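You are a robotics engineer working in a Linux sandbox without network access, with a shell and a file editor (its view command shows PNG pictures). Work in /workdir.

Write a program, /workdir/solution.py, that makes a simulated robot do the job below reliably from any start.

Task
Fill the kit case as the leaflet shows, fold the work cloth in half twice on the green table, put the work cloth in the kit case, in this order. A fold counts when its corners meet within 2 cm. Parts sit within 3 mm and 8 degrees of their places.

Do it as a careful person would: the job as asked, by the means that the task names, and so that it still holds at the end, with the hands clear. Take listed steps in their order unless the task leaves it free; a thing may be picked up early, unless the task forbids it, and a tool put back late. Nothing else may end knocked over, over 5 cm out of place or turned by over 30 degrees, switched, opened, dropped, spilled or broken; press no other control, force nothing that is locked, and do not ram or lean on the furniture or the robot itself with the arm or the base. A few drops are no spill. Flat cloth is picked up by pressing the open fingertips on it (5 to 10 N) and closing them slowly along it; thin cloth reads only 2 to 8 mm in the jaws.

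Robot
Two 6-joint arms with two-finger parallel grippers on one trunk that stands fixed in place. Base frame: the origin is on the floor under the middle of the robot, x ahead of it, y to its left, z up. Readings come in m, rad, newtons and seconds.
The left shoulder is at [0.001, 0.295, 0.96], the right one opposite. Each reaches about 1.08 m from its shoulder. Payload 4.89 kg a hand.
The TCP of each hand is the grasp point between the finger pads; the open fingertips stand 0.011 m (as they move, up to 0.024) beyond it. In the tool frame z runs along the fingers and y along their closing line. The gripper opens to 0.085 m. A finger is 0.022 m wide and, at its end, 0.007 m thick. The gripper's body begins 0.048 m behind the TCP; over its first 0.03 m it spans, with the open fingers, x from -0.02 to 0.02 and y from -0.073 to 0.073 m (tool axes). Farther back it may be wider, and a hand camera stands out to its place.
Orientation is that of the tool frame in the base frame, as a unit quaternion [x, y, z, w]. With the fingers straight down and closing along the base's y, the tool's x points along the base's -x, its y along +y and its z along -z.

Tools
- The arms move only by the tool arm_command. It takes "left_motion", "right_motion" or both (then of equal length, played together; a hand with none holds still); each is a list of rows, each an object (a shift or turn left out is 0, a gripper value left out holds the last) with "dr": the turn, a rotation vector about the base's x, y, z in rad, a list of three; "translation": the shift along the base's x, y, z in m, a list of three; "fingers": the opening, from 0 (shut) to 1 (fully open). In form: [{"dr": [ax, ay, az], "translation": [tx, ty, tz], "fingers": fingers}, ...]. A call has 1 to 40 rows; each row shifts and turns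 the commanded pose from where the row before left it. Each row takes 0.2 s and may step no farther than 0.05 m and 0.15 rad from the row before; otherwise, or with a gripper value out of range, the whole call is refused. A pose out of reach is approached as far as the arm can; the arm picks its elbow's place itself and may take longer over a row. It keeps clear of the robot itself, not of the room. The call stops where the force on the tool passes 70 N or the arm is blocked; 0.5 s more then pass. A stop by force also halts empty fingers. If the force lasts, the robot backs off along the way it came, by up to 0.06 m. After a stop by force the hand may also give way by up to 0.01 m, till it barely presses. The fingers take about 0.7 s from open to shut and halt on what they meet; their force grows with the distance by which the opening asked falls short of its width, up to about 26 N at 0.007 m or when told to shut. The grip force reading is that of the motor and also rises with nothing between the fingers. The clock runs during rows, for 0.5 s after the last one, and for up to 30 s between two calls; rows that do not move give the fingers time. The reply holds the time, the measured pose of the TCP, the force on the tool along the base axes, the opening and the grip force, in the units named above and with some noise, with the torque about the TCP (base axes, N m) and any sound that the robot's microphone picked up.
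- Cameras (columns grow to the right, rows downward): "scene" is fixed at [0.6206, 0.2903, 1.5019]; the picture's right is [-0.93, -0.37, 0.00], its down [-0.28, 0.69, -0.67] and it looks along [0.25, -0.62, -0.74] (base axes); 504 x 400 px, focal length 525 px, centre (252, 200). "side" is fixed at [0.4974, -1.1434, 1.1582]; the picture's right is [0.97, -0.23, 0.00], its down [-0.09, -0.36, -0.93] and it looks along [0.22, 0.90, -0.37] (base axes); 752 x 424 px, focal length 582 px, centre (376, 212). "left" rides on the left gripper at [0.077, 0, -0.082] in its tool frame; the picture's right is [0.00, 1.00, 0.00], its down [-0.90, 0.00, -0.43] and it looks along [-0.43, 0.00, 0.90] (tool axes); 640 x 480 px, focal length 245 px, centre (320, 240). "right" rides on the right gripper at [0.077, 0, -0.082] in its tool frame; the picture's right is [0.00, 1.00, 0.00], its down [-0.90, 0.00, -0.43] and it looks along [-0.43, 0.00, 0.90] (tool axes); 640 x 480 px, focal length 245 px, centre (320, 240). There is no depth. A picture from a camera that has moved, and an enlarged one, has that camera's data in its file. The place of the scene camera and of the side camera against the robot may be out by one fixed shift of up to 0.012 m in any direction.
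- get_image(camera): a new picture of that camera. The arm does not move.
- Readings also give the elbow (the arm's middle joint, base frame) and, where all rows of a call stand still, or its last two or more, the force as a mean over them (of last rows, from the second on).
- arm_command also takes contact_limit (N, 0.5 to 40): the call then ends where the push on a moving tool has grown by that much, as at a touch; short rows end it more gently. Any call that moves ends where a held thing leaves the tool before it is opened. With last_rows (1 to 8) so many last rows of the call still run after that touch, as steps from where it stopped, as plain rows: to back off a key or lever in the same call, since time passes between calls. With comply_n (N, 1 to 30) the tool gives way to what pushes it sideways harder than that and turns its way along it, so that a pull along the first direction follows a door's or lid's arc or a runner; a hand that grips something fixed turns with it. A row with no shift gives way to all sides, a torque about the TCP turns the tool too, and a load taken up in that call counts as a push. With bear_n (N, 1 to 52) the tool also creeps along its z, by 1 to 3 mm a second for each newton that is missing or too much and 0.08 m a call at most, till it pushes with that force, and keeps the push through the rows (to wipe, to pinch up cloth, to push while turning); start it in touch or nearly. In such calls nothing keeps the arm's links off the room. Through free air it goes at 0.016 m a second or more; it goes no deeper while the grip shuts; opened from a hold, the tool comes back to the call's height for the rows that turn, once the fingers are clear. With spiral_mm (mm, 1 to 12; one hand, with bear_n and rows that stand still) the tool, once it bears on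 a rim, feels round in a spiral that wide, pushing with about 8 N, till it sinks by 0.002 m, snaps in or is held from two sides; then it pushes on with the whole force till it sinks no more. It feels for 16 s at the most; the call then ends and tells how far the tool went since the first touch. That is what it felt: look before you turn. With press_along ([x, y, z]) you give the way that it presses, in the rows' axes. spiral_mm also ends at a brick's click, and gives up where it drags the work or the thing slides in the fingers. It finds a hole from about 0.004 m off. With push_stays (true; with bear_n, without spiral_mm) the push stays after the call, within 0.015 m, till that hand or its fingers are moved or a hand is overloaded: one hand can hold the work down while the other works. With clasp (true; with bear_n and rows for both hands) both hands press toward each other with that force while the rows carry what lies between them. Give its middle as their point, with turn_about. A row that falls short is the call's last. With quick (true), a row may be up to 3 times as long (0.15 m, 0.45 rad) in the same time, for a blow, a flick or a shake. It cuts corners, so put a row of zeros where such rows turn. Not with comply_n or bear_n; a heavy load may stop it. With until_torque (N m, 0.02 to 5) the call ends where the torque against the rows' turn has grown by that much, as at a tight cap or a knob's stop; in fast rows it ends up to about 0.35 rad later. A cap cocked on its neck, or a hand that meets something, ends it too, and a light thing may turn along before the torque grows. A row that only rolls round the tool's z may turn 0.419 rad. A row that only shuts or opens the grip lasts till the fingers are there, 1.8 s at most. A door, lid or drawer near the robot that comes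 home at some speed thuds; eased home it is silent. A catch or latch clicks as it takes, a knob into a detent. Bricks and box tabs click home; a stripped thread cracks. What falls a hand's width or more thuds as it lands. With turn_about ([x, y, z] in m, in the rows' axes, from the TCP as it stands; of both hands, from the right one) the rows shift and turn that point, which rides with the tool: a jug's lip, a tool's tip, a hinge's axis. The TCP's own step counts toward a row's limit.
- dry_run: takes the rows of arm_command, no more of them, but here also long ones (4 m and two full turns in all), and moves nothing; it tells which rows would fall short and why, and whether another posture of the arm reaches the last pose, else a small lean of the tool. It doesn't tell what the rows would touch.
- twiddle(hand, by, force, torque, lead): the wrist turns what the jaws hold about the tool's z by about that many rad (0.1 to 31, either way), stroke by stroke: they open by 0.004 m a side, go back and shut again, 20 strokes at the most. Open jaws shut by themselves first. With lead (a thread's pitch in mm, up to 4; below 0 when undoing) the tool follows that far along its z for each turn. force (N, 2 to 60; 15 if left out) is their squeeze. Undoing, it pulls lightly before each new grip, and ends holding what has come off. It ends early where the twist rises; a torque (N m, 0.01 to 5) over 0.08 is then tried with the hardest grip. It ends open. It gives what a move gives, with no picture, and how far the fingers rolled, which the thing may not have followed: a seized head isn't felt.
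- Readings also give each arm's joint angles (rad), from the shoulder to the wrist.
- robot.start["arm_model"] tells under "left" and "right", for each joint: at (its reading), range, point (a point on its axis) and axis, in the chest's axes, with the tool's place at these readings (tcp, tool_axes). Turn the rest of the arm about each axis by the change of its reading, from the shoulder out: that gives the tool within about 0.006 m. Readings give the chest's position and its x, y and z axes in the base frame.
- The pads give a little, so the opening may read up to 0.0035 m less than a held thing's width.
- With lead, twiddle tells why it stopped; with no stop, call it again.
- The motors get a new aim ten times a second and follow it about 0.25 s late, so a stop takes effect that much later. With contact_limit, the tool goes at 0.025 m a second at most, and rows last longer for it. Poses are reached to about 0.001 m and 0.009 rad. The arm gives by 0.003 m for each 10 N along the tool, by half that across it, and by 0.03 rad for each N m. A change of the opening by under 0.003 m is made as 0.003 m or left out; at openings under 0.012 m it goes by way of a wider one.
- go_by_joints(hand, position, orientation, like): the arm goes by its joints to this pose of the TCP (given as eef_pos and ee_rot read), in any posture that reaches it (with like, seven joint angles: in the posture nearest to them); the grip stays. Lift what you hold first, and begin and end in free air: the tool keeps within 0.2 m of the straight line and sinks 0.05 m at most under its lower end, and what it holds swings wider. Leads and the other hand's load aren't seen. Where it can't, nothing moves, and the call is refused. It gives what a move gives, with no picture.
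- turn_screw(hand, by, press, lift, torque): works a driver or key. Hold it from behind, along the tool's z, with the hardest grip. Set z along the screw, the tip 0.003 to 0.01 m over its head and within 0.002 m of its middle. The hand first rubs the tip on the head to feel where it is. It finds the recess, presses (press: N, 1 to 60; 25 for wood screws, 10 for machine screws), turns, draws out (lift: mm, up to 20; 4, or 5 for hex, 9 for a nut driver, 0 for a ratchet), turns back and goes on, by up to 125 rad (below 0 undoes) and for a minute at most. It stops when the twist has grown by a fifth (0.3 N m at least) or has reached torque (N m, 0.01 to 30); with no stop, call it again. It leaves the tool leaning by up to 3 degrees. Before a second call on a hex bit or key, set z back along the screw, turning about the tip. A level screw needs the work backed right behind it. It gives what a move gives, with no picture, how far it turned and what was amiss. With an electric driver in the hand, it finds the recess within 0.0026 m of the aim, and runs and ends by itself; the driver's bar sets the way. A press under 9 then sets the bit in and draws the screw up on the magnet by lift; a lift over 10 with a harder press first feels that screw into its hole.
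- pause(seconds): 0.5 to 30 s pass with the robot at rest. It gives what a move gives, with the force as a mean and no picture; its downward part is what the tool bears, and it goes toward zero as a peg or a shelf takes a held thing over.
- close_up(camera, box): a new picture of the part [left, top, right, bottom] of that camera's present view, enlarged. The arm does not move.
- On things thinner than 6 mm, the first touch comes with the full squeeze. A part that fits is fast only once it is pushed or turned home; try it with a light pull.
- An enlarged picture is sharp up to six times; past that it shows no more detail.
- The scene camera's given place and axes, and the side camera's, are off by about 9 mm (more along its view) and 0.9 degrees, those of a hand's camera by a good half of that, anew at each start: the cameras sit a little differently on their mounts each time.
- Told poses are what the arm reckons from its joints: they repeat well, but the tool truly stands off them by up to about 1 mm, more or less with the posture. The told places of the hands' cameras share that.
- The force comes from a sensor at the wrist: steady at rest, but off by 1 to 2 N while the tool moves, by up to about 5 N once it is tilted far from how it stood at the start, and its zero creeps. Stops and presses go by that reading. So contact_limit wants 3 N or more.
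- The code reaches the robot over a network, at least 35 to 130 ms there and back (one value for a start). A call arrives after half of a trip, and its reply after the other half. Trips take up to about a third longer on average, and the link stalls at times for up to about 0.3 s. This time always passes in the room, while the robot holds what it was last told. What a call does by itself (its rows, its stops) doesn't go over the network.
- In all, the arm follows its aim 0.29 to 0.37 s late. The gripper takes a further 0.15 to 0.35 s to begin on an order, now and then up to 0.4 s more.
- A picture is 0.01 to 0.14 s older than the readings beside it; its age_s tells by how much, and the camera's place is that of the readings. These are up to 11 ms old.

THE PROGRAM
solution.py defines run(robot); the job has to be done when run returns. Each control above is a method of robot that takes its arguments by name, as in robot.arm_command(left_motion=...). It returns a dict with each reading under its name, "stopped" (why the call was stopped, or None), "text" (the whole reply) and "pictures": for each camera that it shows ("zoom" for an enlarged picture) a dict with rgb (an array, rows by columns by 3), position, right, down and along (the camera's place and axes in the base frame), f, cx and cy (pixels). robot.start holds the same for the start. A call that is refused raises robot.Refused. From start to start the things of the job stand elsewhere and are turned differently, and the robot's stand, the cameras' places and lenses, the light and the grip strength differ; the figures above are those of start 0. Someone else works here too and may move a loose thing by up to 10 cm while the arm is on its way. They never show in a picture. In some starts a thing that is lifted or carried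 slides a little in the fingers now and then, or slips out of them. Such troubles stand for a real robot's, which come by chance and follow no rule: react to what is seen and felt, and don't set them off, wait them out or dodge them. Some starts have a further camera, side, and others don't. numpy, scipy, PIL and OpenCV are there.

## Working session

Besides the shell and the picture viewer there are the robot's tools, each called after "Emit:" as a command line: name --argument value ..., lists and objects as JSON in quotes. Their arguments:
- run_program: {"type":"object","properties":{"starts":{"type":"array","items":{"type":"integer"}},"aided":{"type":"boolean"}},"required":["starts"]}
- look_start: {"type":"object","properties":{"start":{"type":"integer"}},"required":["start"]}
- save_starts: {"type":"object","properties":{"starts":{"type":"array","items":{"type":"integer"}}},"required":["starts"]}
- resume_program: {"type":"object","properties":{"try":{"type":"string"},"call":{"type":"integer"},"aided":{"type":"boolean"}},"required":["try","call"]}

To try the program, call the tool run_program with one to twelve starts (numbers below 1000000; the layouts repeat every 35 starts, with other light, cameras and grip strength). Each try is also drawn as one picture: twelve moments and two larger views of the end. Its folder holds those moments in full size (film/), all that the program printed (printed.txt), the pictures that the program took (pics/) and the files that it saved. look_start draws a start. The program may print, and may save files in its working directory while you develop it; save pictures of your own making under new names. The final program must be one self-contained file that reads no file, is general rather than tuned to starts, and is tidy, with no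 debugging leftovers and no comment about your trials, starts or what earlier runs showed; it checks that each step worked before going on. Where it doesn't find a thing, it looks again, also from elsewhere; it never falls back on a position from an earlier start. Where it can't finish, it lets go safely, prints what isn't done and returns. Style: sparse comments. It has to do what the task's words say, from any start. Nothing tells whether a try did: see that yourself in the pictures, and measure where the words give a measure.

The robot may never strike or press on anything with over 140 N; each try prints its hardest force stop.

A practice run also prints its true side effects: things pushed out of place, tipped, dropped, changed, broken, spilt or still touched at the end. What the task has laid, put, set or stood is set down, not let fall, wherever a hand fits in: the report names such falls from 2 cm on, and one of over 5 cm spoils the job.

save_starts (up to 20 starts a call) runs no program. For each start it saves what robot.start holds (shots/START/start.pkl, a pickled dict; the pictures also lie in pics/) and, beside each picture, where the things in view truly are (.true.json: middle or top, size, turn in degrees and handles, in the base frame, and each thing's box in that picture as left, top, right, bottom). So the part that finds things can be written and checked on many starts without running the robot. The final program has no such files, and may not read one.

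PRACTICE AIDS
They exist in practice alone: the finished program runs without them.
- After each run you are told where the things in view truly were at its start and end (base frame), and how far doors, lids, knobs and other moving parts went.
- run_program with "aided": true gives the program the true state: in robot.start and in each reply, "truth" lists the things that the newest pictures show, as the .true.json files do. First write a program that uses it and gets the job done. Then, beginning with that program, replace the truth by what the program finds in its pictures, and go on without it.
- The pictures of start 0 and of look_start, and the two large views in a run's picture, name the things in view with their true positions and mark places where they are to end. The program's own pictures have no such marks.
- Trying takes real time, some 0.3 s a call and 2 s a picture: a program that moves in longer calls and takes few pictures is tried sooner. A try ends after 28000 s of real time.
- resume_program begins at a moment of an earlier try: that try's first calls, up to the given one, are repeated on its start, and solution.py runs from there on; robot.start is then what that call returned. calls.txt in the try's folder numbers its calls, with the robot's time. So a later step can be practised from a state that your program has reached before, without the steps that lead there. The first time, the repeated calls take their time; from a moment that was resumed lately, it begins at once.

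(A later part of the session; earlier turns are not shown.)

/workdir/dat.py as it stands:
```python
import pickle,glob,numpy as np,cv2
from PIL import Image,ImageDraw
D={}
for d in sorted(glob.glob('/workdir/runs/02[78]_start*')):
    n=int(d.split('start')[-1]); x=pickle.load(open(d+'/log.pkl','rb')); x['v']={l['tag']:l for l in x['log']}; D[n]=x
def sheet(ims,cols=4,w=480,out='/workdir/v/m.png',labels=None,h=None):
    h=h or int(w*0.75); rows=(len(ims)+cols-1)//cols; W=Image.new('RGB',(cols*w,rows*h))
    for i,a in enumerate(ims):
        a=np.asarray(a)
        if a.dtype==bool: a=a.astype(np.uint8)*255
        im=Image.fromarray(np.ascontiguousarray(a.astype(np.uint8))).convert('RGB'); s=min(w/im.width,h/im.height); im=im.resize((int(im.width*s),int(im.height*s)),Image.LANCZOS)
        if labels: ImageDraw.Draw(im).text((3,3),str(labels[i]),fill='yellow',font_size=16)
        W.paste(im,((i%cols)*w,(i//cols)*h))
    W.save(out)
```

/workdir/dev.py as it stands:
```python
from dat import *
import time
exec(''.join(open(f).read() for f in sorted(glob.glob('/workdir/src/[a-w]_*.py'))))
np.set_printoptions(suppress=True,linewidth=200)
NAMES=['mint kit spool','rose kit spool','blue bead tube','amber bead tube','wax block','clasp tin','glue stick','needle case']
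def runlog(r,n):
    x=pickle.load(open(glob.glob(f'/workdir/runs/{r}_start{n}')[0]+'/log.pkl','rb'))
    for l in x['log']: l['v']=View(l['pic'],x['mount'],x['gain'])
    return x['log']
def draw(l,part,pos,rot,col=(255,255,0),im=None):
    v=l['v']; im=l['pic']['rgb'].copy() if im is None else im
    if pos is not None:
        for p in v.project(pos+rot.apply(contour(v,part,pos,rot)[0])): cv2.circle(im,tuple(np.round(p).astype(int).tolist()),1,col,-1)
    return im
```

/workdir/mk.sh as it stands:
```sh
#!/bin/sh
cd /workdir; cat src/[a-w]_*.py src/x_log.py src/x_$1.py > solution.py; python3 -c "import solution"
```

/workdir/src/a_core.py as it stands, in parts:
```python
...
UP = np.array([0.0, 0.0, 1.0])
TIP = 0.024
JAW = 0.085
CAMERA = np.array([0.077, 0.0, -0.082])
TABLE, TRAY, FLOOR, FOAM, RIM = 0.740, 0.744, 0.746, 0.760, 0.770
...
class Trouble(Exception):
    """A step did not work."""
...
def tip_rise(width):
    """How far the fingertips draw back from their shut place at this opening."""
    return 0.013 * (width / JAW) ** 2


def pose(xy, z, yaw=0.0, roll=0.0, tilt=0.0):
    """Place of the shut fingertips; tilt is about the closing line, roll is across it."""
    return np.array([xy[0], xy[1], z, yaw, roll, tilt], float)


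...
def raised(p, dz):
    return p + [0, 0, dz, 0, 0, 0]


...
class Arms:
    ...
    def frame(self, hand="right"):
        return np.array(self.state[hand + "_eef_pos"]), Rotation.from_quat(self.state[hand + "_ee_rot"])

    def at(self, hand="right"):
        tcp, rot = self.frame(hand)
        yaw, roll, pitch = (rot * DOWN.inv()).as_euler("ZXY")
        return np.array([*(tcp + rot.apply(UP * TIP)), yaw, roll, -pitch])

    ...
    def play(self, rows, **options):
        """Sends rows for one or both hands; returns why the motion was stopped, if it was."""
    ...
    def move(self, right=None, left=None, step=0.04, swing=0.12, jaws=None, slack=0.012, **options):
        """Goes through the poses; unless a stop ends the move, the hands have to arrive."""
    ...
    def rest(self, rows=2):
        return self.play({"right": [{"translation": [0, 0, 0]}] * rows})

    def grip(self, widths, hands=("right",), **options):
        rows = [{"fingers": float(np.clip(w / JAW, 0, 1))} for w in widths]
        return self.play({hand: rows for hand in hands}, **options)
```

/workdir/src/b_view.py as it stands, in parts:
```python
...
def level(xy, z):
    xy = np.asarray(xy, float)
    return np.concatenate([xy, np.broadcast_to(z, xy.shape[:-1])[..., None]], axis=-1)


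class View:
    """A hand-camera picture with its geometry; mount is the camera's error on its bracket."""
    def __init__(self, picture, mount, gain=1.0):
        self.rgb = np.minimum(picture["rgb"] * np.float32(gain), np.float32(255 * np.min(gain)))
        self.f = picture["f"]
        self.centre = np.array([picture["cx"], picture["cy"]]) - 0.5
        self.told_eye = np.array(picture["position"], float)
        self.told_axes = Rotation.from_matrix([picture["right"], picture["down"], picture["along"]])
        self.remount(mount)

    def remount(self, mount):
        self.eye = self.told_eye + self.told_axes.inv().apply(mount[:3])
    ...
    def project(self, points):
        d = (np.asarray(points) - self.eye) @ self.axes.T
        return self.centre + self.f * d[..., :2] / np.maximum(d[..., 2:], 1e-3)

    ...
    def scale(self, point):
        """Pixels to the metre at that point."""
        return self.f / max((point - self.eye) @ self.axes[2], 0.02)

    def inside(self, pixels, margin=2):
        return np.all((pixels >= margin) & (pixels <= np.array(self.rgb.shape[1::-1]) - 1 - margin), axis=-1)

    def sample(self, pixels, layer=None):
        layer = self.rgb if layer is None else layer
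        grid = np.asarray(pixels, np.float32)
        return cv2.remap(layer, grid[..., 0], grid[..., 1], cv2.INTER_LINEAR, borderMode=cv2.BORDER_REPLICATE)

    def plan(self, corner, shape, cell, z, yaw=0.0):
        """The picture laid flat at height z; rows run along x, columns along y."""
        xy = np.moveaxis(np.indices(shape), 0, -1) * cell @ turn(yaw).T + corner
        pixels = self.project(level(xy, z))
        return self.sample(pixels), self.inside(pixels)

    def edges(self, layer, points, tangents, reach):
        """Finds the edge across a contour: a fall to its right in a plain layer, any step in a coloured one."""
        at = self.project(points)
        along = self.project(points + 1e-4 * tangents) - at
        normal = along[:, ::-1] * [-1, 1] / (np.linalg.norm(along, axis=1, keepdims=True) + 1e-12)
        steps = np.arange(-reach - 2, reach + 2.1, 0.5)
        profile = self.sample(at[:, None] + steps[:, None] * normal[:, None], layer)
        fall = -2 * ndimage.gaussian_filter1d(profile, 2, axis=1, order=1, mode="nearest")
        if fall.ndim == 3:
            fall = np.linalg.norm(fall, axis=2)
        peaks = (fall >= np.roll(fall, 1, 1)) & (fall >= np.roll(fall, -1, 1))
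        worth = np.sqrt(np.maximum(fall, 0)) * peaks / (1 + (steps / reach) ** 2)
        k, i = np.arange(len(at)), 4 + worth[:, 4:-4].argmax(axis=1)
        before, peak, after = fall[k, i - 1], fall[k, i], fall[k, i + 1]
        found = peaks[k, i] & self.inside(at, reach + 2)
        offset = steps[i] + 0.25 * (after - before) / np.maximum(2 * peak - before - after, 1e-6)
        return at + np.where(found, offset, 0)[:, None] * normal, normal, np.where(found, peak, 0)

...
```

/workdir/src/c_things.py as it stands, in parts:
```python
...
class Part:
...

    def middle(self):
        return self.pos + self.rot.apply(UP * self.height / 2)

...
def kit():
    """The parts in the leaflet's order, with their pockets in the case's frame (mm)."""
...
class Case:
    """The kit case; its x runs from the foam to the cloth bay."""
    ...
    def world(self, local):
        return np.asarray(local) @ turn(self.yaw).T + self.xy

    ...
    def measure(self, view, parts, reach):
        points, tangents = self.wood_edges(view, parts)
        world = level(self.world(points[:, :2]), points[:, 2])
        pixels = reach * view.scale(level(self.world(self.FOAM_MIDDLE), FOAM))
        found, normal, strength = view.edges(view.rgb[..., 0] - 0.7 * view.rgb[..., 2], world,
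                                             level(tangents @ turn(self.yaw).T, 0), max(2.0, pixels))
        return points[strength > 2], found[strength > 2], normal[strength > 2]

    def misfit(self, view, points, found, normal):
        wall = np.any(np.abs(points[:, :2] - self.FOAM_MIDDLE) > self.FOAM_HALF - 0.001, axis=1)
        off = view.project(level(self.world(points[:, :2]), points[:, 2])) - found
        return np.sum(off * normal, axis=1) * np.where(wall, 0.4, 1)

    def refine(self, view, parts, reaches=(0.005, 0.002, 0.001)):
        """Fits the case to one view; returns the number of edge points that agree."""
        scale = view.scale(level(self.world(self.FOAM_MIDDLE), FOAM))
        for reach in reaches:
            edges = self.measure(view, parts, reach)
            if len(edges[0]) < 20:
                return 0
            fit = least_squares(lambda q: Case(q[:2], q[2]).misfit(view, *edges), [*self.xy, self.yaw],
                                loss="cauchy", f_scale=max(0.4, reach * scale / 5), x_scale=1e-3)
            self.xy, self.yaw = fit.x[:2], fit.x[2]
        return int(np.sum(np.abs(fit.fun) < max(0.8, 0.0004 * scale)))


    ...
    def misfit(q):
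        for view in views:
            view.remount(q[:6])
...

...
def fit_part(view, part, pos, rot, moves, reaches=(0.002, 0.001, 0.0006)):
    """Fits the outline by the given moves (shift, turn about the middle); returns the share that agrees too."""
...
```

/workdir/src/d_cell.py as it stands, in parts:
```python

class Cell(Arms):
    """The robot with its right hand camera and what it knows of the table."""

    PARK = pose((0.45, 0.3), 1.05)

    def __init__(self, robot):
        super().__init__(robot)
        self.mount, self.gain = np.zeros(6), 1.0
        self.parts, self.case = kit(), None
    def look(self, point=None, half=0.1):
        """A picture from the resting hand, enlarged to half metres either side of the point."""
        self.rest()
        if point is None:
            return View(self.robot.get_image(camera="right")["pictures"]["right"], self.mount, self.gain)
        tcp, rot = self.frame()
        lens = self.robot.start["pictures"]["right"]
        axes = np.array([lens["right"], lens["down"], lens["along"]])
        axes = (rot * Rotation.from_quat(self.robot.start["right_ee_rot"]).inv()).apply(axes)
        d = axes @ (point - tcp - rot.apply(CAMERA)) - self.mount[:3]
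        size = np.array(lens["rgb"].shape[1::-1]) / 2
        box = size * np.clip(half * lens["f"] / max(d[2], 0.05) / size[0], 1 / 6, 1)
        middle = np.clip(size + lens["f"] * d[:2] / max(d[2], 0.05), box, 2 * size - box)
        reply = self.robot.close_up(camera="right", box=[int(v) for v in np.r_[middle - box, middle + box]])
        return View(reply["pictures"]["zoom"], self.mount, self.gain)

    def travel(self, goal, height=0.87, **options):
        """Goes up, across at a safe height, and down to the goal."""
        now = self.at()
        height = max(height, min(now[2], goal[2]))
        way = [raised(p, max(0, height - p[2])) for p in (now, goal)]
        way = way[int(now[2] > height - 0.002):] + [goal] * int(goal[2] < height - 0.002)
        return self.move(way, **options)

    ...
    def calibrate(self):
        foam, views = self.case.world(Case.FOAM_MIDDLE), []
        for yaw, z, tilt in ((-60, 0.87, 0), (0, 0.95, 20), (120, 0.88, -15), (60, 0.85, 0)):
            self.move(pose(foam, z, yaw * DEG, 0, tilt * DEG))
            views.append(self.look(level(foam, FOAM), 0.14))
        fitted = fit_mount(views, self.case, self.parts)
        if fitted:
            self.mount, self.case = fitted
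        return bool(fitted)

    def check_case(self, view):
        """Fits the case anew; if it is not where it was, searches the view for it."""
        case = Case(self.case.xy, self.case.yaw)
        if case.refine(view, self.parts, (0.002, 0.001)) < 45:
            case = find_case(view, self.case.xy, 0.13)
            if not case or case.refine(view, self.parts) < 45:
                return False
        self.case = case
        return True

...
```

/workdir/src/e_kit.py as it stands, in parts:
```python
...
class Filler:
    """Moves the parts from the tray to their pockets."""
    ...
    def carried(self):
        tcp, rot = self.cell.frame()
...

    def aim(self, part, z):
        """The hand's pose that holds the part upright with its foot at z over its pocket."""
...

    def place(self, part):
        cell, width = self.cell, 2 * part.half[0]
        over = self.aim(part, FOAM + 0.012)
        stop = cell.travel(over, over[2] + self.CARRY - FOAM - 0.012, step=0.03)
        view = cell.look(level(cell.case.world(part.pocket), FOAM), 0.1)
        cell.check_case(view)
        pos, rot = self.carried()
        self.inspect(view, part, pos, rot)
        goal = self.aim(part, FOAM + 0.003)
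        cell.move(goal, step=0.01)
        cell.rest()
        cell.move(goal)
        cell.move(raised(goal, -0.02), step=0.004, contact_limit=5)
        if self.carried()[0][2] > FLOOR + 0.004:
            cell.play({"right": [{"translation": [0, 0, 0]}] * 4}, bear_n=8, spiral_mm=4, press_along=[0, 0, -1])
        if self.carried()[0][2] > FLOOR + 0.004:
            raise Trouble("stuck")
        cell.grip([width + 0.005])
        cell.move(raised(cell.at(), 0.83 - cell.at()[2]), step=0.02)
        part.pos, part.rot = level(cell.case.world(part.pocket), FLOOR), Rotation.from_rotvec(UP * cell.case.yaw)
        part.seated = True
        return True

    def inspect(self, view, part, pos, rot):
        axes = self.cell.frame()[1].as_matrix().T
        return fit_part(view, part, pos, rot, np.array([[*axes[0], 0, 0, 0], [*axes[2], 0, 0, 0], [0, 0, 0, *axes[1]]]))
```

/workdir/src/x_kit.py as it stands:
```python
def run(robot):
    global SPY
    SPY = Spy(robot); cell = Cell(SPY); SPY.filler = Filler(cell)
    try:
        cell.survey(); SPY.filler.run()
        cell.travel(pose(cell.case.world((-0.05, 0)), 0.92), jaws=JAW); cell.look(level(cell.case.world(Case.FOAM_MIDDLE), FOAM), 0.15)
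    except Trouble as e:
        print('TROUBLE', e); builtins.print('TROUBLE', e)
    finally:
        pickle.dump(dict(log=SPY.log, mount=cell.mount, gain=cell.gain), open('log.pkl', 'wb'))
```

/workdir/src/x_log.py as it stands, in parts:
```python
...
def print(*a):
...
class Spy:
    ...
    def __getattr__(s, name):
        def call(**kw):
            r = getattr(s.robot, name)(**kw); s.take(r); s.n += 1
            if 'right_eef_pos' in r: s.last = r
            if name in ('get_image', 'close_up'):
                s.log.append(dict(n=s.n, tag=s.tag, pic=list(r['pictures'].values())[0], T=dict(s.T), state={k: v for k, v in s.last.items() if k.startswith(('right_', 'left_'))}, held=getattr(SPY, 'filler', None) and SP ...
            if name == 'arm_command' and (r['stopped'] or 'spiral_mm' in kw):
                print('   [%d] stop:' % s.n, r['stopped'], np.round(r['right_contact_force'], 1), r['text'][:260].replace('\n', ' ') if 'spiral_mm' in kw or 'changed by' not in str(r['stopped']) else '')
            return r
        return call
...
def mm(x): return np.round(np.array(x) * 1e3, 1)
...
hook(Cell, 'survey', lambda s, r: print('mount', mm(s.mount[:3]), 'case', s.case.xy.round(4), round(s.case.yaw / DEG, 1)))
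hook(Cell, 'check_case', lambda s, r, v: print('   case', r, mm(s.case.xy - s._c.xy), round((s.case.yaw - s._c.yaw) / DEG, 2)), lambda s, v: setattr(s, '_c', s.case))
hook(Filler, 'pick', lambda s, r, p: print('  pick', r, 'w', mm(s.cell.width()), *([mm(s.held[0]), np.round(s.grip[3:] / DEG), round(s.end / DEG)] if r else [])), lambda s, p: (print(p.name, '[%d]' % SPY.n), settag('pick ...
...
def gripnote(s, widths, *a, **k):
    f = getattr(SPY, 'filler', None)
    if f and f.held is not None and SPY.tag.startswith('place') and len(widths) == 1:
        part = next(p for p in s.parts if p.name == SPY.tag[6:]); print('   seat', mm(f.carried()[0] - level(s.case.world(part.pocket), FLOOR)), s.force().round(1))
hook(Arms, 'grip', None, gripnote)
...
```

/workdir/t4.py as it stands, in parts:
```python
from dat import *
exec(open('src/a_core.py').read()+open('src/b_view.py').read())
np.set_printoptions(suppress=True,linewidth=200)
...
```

Emit:
run_program --starts '[0]' --aided true

```text
start 0: the program ran to its end; ended at 285 s after 163 calls; force stops 0; side effects: none; picture: runs/031_start0/film.png
truly, at the start (base frame, m): kit case middle [0.79, -0.303, 0.755], turned -85.0 degrees; amber bead tube middle [0.814, -0.135, 0.772], turned -90.0 degrees; rose kit spool middle [0.75, -0.135, 0.766], turned -90.0 degrees; mint kit spool middle [0.815, -0.069, 0.766], turned -90.0 degrees; blue bead tube middle [0.751, -0.069, 0.772], turned -90.0 degrees; clasp tin middle [0.678, -0.133, 0.759], turned -90.0 degrees; needle case middle [0.872, -0.135, 0.77], turned -90.0 degrees; glue stick middle [0.873, -0.069, 0.775], turned -90.0 degrees; wax block middle [0.679, -0.066, 0.76], turned 0.0 degrees; work cloth middle [0.831, -0.6, 0.741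], its own corners [[0.685, -0.477, 0.741], [0.706, -0.736, 0.741], [0.968, -0.719, 0.741], [0.947, -0.46, 0.741]], 100% lying open; green table top [0.9, -0.145, 0.74], turned -90.0 degrees; kit case top [0.854, -0.297, 0.746], turned -85.0 degrees; teal t-shirt middle [0.757, 0.217, 0.762], its own corners (two of the hem, then the upper outer ends) [[0.706, 0.21, 0.745], [0.725, 0.219, 0.742], [0.795, 0.16, 0.741], [0.673, 0.295, 0.741]], the middle of its top edge [0.805, 0.261, 0.742], 23% lying open; goods tray middle [0.769, -0.102, 0.746], turned -90.0 degrees
truly, at the end (base frame, m): kit case middle [0.788, -0.301, 0.755], turned -85.0 degrees; amber bead tube middle [0.72, -0.235, 0.774], turned -84.0 degrees; rose kit spool middle [0.724, -0.281, 0.768], turned -85.0 degrees; mint kit spool middle [0.729, -0.333, 0.768], turned -84.0 degrees; blue bead tube middle [0.733, -0.378, 0.774], turned -87.0 degrees; clasp tin middle [0.659, -0.245, 0.761], turned -85.0 degrees; needle case middle [0.663, -0.294, 0.772], turned -85.0 degrees; glue stick middle [0.667, -0.33, 0.777], turned -85.0 degrees; wax block middle [0.671, -0.379, 0.762], turned -86.0 degrees; work cloth middle [0.831, -0.6, 0.741], its own corners [[0.685, -0.477, 0.741], [0.706, -0.736, 0.741], [0.968, -0.719, 0.741], [0.947, -0.46, 0.741]], 100% lying open; green table top [0.9, -0.145, 0.74], turned -90.0 degrees; kit case top [0.851, -0.295, 0.746], turned -85.0 degrees; goods tray middle [0.769, -0.102, 0.746], turned -90.0 degrees; kit leaflet middle [1.09, -0.18, 0.873], turned -91.0 degrees; teal t-shirt middle [0.757, 0.217, 0.762], its own corners (two of the hem, then the upper outer ends) [[0.706, 0.21, 0.745], [0.725, 0.219, 0.742], [0.795, 0.16, 0.741], [0.673, 0.295, 0.741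]], the middle of its top edge [0.805, 0.261, 0.742], 23% lying open
```

```bash
cd /workdir && cat runs/031_start0/dbg.txt
```

```text
mount [-0.5 -2.6 -5. ] case [ 0.7905 -0.3022] 5.0
mint spool [21]
   spot 0.03 True [-0.3  0.8  0. ] tilt 0
   confirm True [-0.7  0.9  0. ] tilt 0 share 0.89
  pick True w 28.8 [ 0.1 -0.  48.8] [44.  0.  0.] 50
   case True [-0.3  0.4] 0.05
   held: model [ 0.6  1.  -0.3] tilt 0 fit shift [-0.9 -0.   1.8] turn 1.1 share 0.45 w 28.8
   seat [ 0.1 -0.2 -0.3] [0.1 0.4 4.3]
  place True
rose spool [38]
   spot 0.03 True [0.3 1.3 0. ] tilt 0
   confirm True [0.2 0.9 0. ] tilt 0 share 0.85
  pick True w 28.8 [-0.2  0.  48.5] [44.  0.  0.] 50
   case True [-0.3 -0.1] -0.05
   held: model [-0.2  0.5 -2.1] tilt 0 fit shift [-1.7  0.  -0.3] turn -0.5 share 0.52 w 28.8
   [53] stop: stopped in row 4 (right hand): the force on the tool changed by as much as was asked; the commanded pose now lies on the row's line, as far along as the tool got [ 0.8  1.2 -0.8] 
   [54] stop: None [ 1.9 -2.6  8.2] time_s: 91.4 left_eef_pos: [0.4501, 0.2999, 1.0739] left_ee_rot: [0.0, 1.0, 0.0, 0.0] left_contact_force: [0.3, 0.1, 0.0] left_mean force: [0.18, 0.12, -0.13] left_moment: [-0.02, 0.05, -0.01] left_width: 0.0853 left_finger_force: 0.1 left_joint angles: [-0.03
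   seat [-1.8 -1.1 -5.8] [ 1.9 -2.6  8.2]
  place True
blue bead tube [56]
   spot 0.03 True [-0.5  0.4  0. ] tilt 0
   confirm True [-0.7 -0.1  0. ] tilt 0 share 0.64
  pick True w 22.0 [ 1.3  0.  49. ] [74.  0.  0.] 80
   case True [-0.7 -0.4] 0.28
   held: model [ 0.1  0.2 -0.2] tilt 0 fit shift [-1.1  0.   1.3] turn 0.4 share 0.81 w 22.0
   [71] stop: stopped in row 3 (right hand): the force on the tool changed by as much as was asked; the commanded pose now lies on the row's line, as far along as the tool got [ 0.6  0.2 -0.1] 
   [72] stop: None [ 3.  -1.   8.8] time_s: 133.8 left_eef_pos: [0.4501, 0.3, 1.0739] left_ee_rot: [0.0, 1.0, 0.0, 0.0] left_contact_force: [0.2, -0.2, 0.1] left_mean force: [0.33, -0.01, 0.03] left_moment: [0.02, 0.02, 0.0] left_width: 0.0853 left_finger_force: 0.1 left_joint angles: [-0.035, -
   seat [ 0.2 -0.3  0.1] [ 3.  -1.   8.8]
  place True
amber bead tube [74]
   spot 0.03 True [0.5 0.2 0. ] tilt 0
   confirm True [0.3 0.2 0. ] tilt 0 share 0.62
  pick True w 22.0 [ 0.1 -0.  49.3] [74.  0.  0.] 80
   case True [1.  0.3] -0.43
   held: model [-0.3  0.1  0.2] tilt 0 fit shift [-0.5  0.   0.4] turn -0.4 share 0.81 w 22.0
   [89] stop: stopped in row 6 (right hand): the force on the tool changed by as much as was asked; the commanded pose now lies on the row's line, as far along as the tool got [1.1 1.1 0.8] 
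   seat [ 0.4 -0.3 -0. ] [1.1 1.1 0.8]
  place True
wax block [91]
   spot 0.03 True [-0.1  0.6  0. ] tilt 0
   confirm True [-0.4  0.9  0. ] tilt 0 share 0.58
  pick True w 24.0 [ 0.4  0.  41.9] [-1.  0.  0.] -85
   case False [0. 0.] 0.0
   held: model [-0.2  0.1  0.1] tilt 1 fit shift [ 3.6  0.  -0.5] turn 9.4 share 0.56 w 24.0
   [106] stop: stopped in row 5 (right hand): the force on the tool changed by as much as was asked; the commanded pose now lies on the row's line, as far along as the tool got [1.5 0.9 0.3] 
   seat [ 0.4 -0.6 -0.2] [1.5 0.9 0.3]
  place True
clasp tin [108]
   spot 0.03 True [ 0.5 -0.   0. ] tilt 0
   confirm True [ 0.3 -0.2  0. ] tilt 0 share 0.83
  pick True w 42.0 [-0.1  0.  37.5] [89.  0.  0.] 95
   case False [0. 0.] 0.0
   held: model [-0.   0.1 -0.3] tilt 0 fit shift [-0.3  0.   0.4] turn 0.2 share 0.71 w 42.0
   [123] stop: stopped in row 6 (right hand): the force on the tool changed by as much as was asked; the commanded pose now lies on the row's line, as far along as the tool got [1.3 1.  0.3] 
   seat [ 0.4 -0.3  0.6] [1.3 1.  0.3]
  place True
glue stick [125]
   spot 0.03 True [-1.5 -0.3  0. ] tilt 0
   confirm True [-1.6 -0.1  0. ] tilt 0 share 0.67
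  pick True w 16.0 [-0.2 -0.  49.6] [44.  0.  0.] 50
   case True [-2.8  0.6] 0.25
   held: model [-1.  -0.9  0.7] tilt 1 fit shift [-1.3  0.   0.9] turn -1.0 share 0.57 w 16.0
   [140] stop: stopped in row 3 (right hand): the force on the tool changed by as much as was asked; the commanded pose now lies on the row's line, as far along as the tool got [ 0.3  1.2 -0.4] 
   [141] stop: None [-0.1 -0.7  7.8] time_s: 253.8 left_eef_pos: [0.4501, 0.3, 1.0739] left_ee_rot: [0.0, 1.0, 0.0, 0.0] left_contact_force: [0.3, -0.1, -0.2] left_mean force: [0.22, -0.11, -0.25] left_moment: [0.02, 0.04, 0.01] left_width: 0.0853 left_finger_force: 0.1 left_joint angles: [-0.035
   seat [ 0.1 -0.1 -0.8] [-0.1 -0.7  7.8]
  place True
needle case [143]
   spot 0.03 True [0.1 0.4 0. ] tilt 0
   confirm True [-0.1  0.3  0. ] tilt 0 share 0.81
  pick True w 16.0 [ 0.   0.  48.8] [44.  0.  0.] 50
   case False [0. 0.] 0.0
   held: model [0.2 0.1 0.3] tilt 0 fit shift [  6.4  -0.  -11.1] turn -6.1 share 0.49 w 16.0
   [158] stop: stopped in row 6 (right hand): the force on the tool changed by as much as was asked; the commanded pose now lies on the row's line, as far along as the tool got [0.3 1.  0.8] 
   seat [-0.3 -0.   0.1] [0.3 1.  0.8]
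  place True
```

```bash
cd /workdir && cat >> dev.py <<'E'
def heldpose(l):
    rot=Rotation.from_quat(l['state']['right_ee_rot']); return np.array(l['state']['right_eef_pos'])+rot.apply(l['held'][0]),rot*l['held'][1]
PARTS={p.name:p for p in kit()}
E
cat > t9.py <<'E'
from dev import *
L=runlog('031',0); ims=[]
for l in L:
    if l['tag'].startswith('place'):
        ims.append(draw(l,PARTS[l['tag'][6:]],*heldpose(l)))
sheet(ims,3,640)
E
python3 t9.py; grep -n "spiral" -A1 runs/031_start0/calls.txt | cut -c1-600 | head
```

```text
(no output)
```

View /workdir/v/m.png

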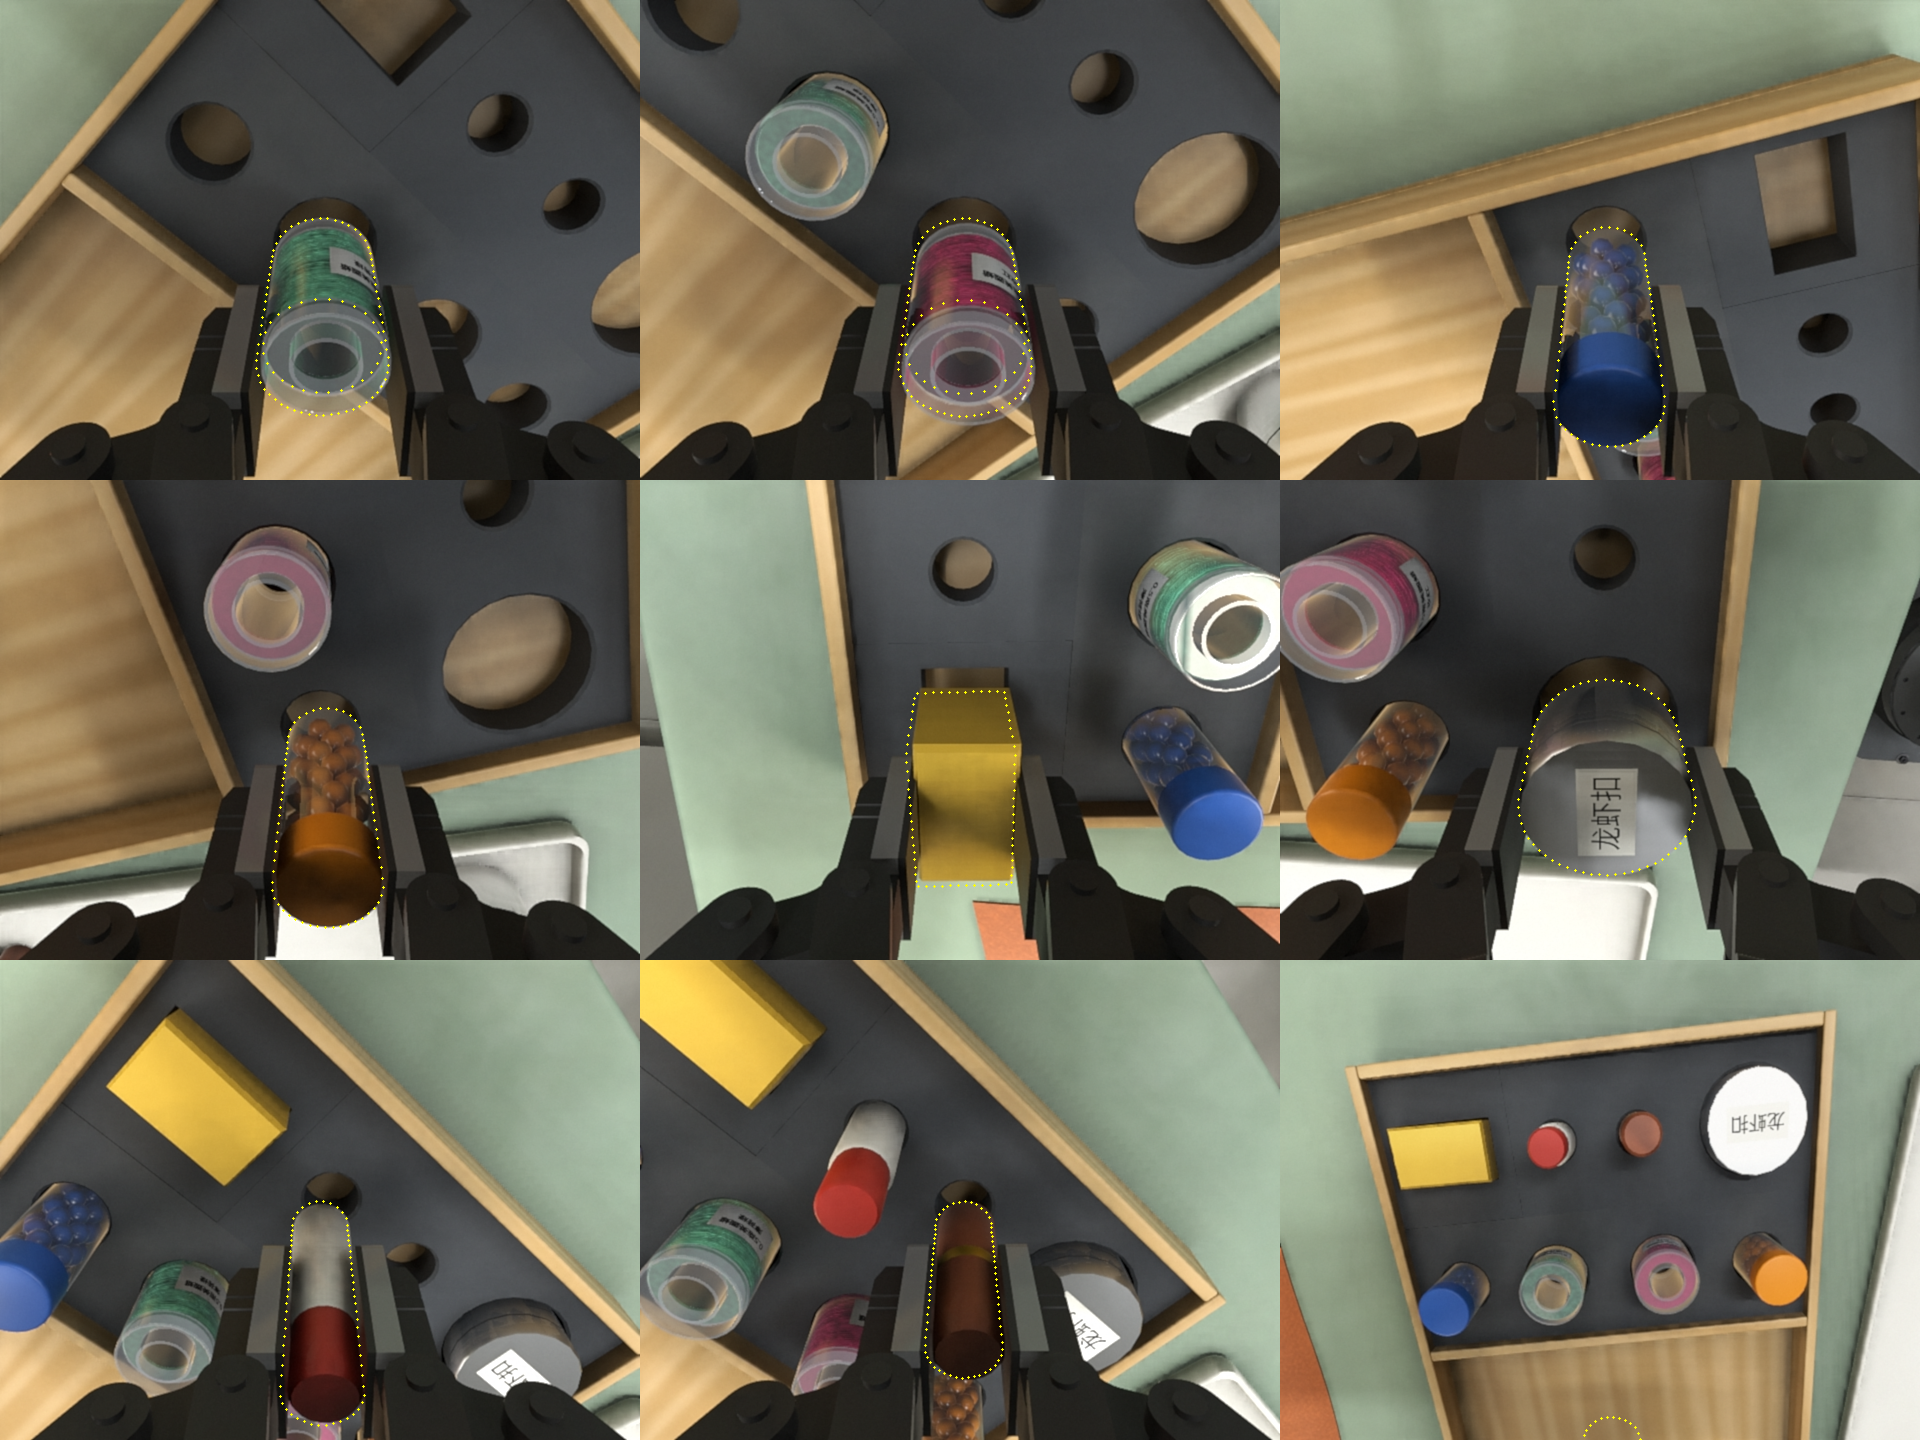

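```bash
cd /workdir && python3 - <<'E'
s=open('src/b_view.py').read()
s=s.replace("""        self.remount(mount)

    def remount""","""        self.hidden = np.zeros(self.rgb.shape[:2], np.uint8)
        self.remount(mount)

    def remount""")
s=s.replace('''    def inside(self''','''    def cover(self, solids, margin=0.001):
        """Mask of the pixels that these convex solids take up."""
        mask = np.zeros(self.rgb.shape[:2], np.uint8)
        for solid in solids:
            hull = cv2.convexHull(np.clip(self.project(solid), -1e4, 1e4).astype(np.int32))
            cv2.fillConvexPoly(mask, hull, 1)
            cv2.polylines(mask, [hull], True, 1, max(1, int(2 * margin * self.scale(solid.mean(axis=0)))))
        return mask

    def clear(self, pixels, mask=None):
        mask = self.hidden if mask is None else mask
        u, v = np.moveaxis(np.clip(pixels, 0, np.array(mask.shape[::-1]) - 1).astype(int), -1, 0)
        return self.inside(pixels) & (mask[v, u] == 0)

    def inside(self''')
s=s.replace("return self.sample(pixels), self.inside(pixels)","return self.sample(pixels), self.clear(pixels)")
s=s.replace("found = peaks[k, i] & self.inside(at, reach + 2)","found = peaks[k, i] & self.inside(at, reach + 2) & self.clear(at)")
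open('src/b_view.py','w').write(s)

s=open('src/c_things.py').read()
s=s.replace("""        return points[strength > 2], found[strength > 2], normal[strength > 2]
""","""        good = (strength > 2) & view.clear(found, view.cover([p.body() for p in parts if p.pos is not None], 0.002))
        return points[good], found[good], normal[good]
""")
s=s.replace('''    def middle(self):''','''    def body(self):
        return self.pos + self.rot.apply(self.solid)

    def middle(self):''')
s=s.replace("""        scale = view.scale(level(self.world(self.FOAM_MIDDLE), FOAM))
        for reach in reaches:
            edges = self.measure(view, parts, reach)
            if len(edges[0]) < 20:
                return 0
            fit = least_squares(lambda q: Case(q[:2], q[2]).misfit(view, *edges), [*self.xy, self.yaw],
                                loss="cauchy", f_scale=max(0.4, reach * scale / 5), x_scale=1e-3)
            self.xy, self.yaw = fit.x[:2], fit.x[2]
        return int(np.sum(np.abs(fit.fun) < max(0.8, 0.0004 * scale)))
""","""        scale = view.scale(level(self.world(self.FOAM_MIDDLE), FOAM))
        for reach in reaches:
            edges, start = self.measure(view, parts, reach), np.array([*self.xy, self.yaw])
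            if len(edges[0]) < 12:
                return 0
            fit = least_squares(lambda q: np.r_[Case(q[:2], q[2]).misfit(view, *edges), (q - start) * [100, 100, 30]],
                                start, loss="cauchy", f_scale=max(0.4, reach * scale / 5), x_scale=1e-3)
            self.xy, self.yaw = fit.x[:2], fit.x[2]
        return int(np.sum(np.abs(fit.fun[:-3]) < max(0.8, 0.0004 * scale)))
""")
open('src/c_things.py','w').write(s)

s=open('src/d_cell.py').read()
a=s.index("        self.rest()\n        if point is None"); b=s.index("    def travel(")
s=s[:a]+'''        self.rest()
        tcp, rot = self.frame()
        if point is None:
            picture = self.robot.get_image(camera="right")["pictures"]["right"]
        else:
            lens = self.robot.start["pictures"]["right"]
            axes = np.array([lens["right"], lens["down"], lens["along"]])
            axes = (rot * Rotation.from_quat(self.robot.start["right_ee_rot"]).inv()).apply(axes)
            d = axes @ (point - tcp - rot.apply(CAMERA)) - self.mount[:3]
            size = np.array(lens["rgb"].shape[1::-1]) / 2
            box = size * np.clip(half * lens["f"] / max(d[2], 0.05) / size[0], 1 / 6, 1)
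            middle = np.clip(size + lens["f"] * d[:2] / max(d[2], 0.05), box, 2 * size - box)
            corners = [int(v) for v in np.r_[middle - box, middle + box]]
            picture = self.robot.close_up(camera="right", box=corners)["pictures"]["zoom"]
        view = View(picture, self.mount, self.gain)
        view.hidden = view.cover([tcp + rot.apply(solid) for solid in finger_solids(self.width())], 0.0005)
        return view

'''+s[b:]
s=s.replace('''class Cell(Arms):''','''def finger_solids(width):
    """Pads, links and body of the gripper as convex solids in the tool's frame."""
    gap, tip = width / 2 + 0.001, TIP - tip_rise(width)
    pad = [(0.011, gap, gap + 0.007, tip), (0.011, gap, gap + 0.007, tip - 0.038)]
    link = [(0.011, gap + 0.006, gap + 0.014, tip - 0.01), (0.02, gap + 0.006, gap + 0.03, tip - 0.04)]
    knuckle = [link[1], (0.022, 0.012, 0.075, -0.05)]
    body = [(0.024, 0, 0.075, -0.046), (0.038, 0, 0.075, -0.07)]
    return [np.array([(sx * x, sy * y, z) for x, *ys, z in solid for y in ys for sx in (-1, 1)])
            for solid in (pad, link, knuckle, body) for sy in (-1, 1)]


class Cell(Arms):''')
s=s.replace("((-60, 0.87, 0), (0, 0.95, 20), (120, 0.88, -15), (60, 0.85, 0))","((-70, 0.80, 0), (-20, 0.95, 20), (120, 0.88, -15), (110, 0.80, 0), (40, 0.80, 10))")
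s=s.replace("(0.002, 0.001)) < 45","(0.002, 0.001)) < 25").replace("self.parts) < 45","self.parts) < 35")
open('src/d_cell.py','w').write(s)

s=open('src/e_kit.py').read()
a=s.index("    def place(self, part)")
s=s[:a]+'''    def place(self, part):
        cell, width = self.cell, 2 * part.half[0]
        over = self.aim(part, FOAM + 0.016)
        stop = cell.travel(over, over[2] + self.CARRY - FOAM - 0.016, step=0.03)
        view = cell.look(level(cell.case.world(part.pocket), FOAM), 0.12)
        if cell.width() < width - 0.004:
            cell.look(); cell.move(raised(cell.at(), 0.15), jaws=JAW); cell.look(); cell.travel(pose((0.75, -0.1), 1.0)); cell.look()
            raise Trouble("lost")
        part.pos, part.rot = self.carried()
        cell.check_case(view)
        self.inspect(view, part, part.pos, part.rot)
        pos, rot, share = fit_part(view, part, part.pos, part.rot, np.c_[cell.frame()[1].as_matrix().T, np.zeros((3, 3))][1:], (0.001, 0.0006))
        self.held = self.held[0] + cell.frame()[1].inv().apply(pos - part.pos) * [0, 1, 0], self.held[1]
        goal = self.aim(part, FOAM + 0.004)
        cell.move(goal, step=0.01)
        cell.rest()
        cell.move(goal)
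        self.before = self.carried()[0]
        cell.move(raised(goal, -0.024), step=0.004, contact_limit=5)
        if self.carried()[0][2] > FLOOR + 0.004:
            cell.look(level(cell.case.world(part.pocket), FOAM), 0.07)
            cell.play({"right": [{"translation": [0, 0, 0]}] * 4}, bear_n=6, spiral_mm=5, press_along=[0, 0, -1])
        if self.carried()[0][2] > FLOOR + 0.004:
            cell.look(level(cell.case.world(part.pocket), FOAM), 0.07)
            raise Trouble("stuck")
        cell.grip([width + 0.005])
        cell.move(raised(cell.at(), 0.83 - cell.at()[2]), step=0.02)
        part.pos, part.rot = level(cell.case.world(part.pocket), FLOOR), Rotation.from_rotvec(UP * cell.case.yaw)
        part.seated = True
        return True

    def inspect(self, view, part, pos, rot):
        axes = self.cell.frame()[1].as_matrix().T
        return fit_part(view, part, pos, rot, np.array([[*axes[1], 0, 0, 0], [*axes[2], 0, 0, 0]]))
'''
open('src/e_kit.py','w').write(s)
s=open('src/x_log.py').read()
s=s.replace("r['stopped'], np.round(r['right_contact_force'], 1), r['text'][:260].replace('\\n', ' ') if 'spiral_mm' in kw or 'changed by' not in str(r['stopped']) else '')",
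 "'touch' if 'changed by' in str(r['stopped']) else r['stopped'], np.round(r['right_contact_force'], 1), [l for l in r['text'].split('\\n') if not l.startswith(('left', 'right', 'time', 'chest', 'truth', 'stopped'))] or '')")
s=s.replace("print('   seat', ","print('   seat', 'pre', mm(f.before[:2] - s.case.world(part.pocket)), ")
s=s.replace("print('   case', r, mm(s.case.xy - s._c.xy)","print('   case', r, mm(s.case.world((-0.09, 0)) - s._c.world((-0.09, 0)))")
s=s.replace("held=getattr(SPY, 'filler', None) and SPY.filler.held))","held=getattr(SPY, 'filler', None) and SPY.filler.held, case=SPY.cell.case and (SPY.cell.case.xy, SPY.cell.case.yaw)))")
open('src/x_log.py','w').write(s)
s=open('src/x_kit.py').read()
s=s.replace("SPY.filler = Filler(cell)","SPY.filler = Filler(cell); SPY.cell = cell")
open('src/x_kit.py','w').write(s)
s=open('dev.py').read()
s=s.replace("    for l in x['log']: l['v']=View(l['pic'],x['mount'],x['gain'])\n","""    for l in x['log']:
        v=l['v']=View(l['pic'],x['mount'],x['gain']); st=l['state']; l['tcp']=np.array(st['right_eef_pos']); l['rot']=Rotation.from_quat(st['right_ee_rot'])
        v.hidden=v.cover([l['tcp']+l['rot'].apply(s) for s in finger_solids(st['right_width'])],0.0005)
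""")
open('dev.py','w').write(s)
E
cat > t9.py <<'E'
from dev import *
L=runlog('031',0); ims=[]
for l in [L[i] for i in(1,6,8,9,12,21,24,27)]:
    im=l['pic']['rgb'].copy(); im[...,0]=np.where(l['v'].hidden,im[...,0]//2+90,im[...,0]); ims.append(im)
sheet(ims,4,400)
E
python3 t9.py; ./mk.sh kit
```

```text
(no output)
```

View /workdir/v/m.png

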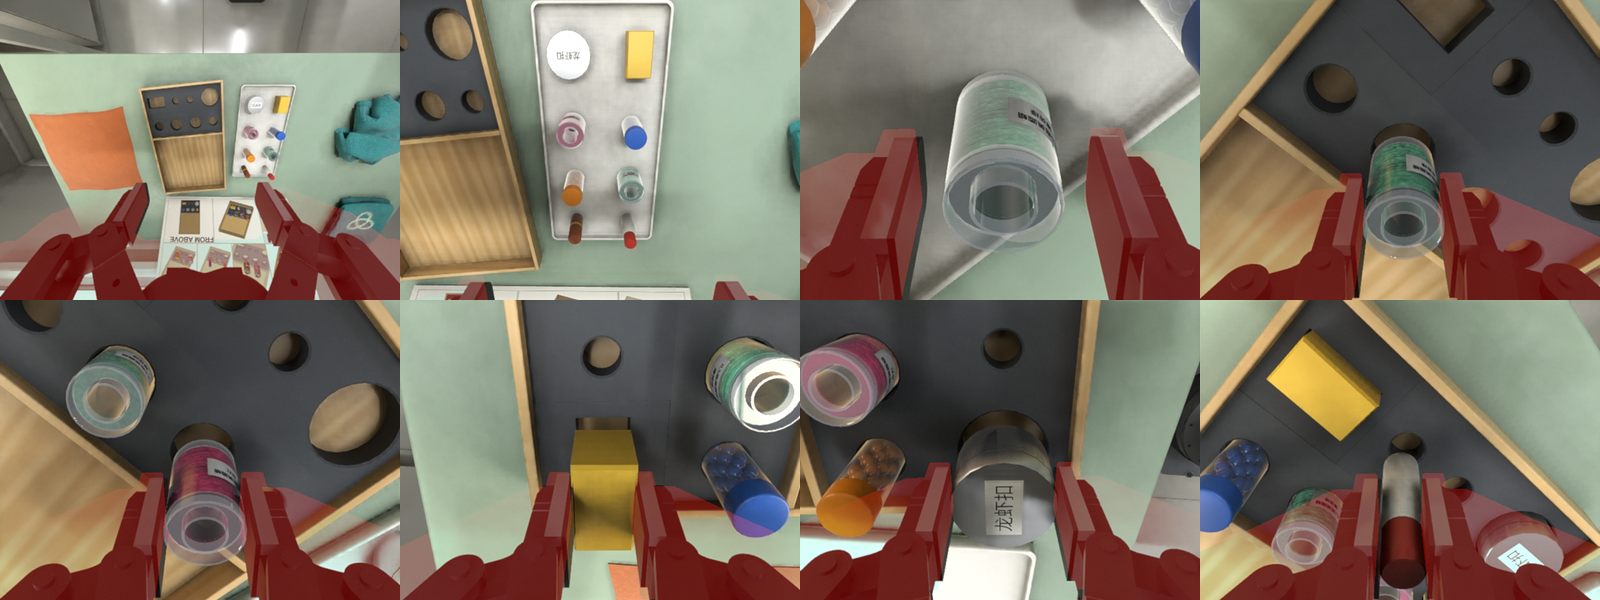

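```bash
cd /workdir && python3 - <<'E'
s=open('src/d_cell.py').read()
s=s.replace("(0.02, gap + 0.006, gap + 0.03, tip - 0.04)]","(0.016, gap + 0.006, gap + 0.022, tip - 0.037)]").replace("(0.022, 0.012, 0.075, -0.05)]","(0.021, 0.012, 0.06 + gap / 3, -0.05)]")
open('src/d_cell.py','w').write(s)
E
./mk.sh kit; cat > an.py <<'E'
import sys,glob,re
import numpy as np
def nums(s): return [float(x) for x in re.findall(r'-?\d+\.?\d*',s)]
for d in sorted(glob.glob(f'runs/{sys.argv[1]}_start*'),key=lambda d:int(d.split('start')[-1])):
    t=open(d+'/dbg.txt').read(); blocks=re.split(r'\n(?=\w)',t); print('==',d,blocks[0][:60]); ok=0
    for b in blocks[1:]:
        L=b.split('\n'); bad=len(L)>9 or 'False' in b or not L[0].endswith(']') or 'place True' not in b
        for l in L:
            n=nums(l)
            if 'held:' in l and (max(map(abs,n[:3]))>3.5 or n[3]>1 or max(map(abs,n[4:7]))>1.2): bad=True
            if 'seat' in l and abs(n[4])>2: bad=True
            if 'stop' in l and 'touch' not in l: bad=True
        if bad: print(L[0],'|',' | '.join(re.sub(r' +',' ',l.strip()).replace('. ',' ').replace('[ ','[')[:150] for l in L[1:] if not(('spot 0.03 True' in l or 'confirm True' in l) and max(map(abs,nums(l.split('True')[1])[:3]))<3.5) and 'place True' not in l))
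        else: ok+=1
    print('  plain:',ok)
E
```

```text
(no output)
```

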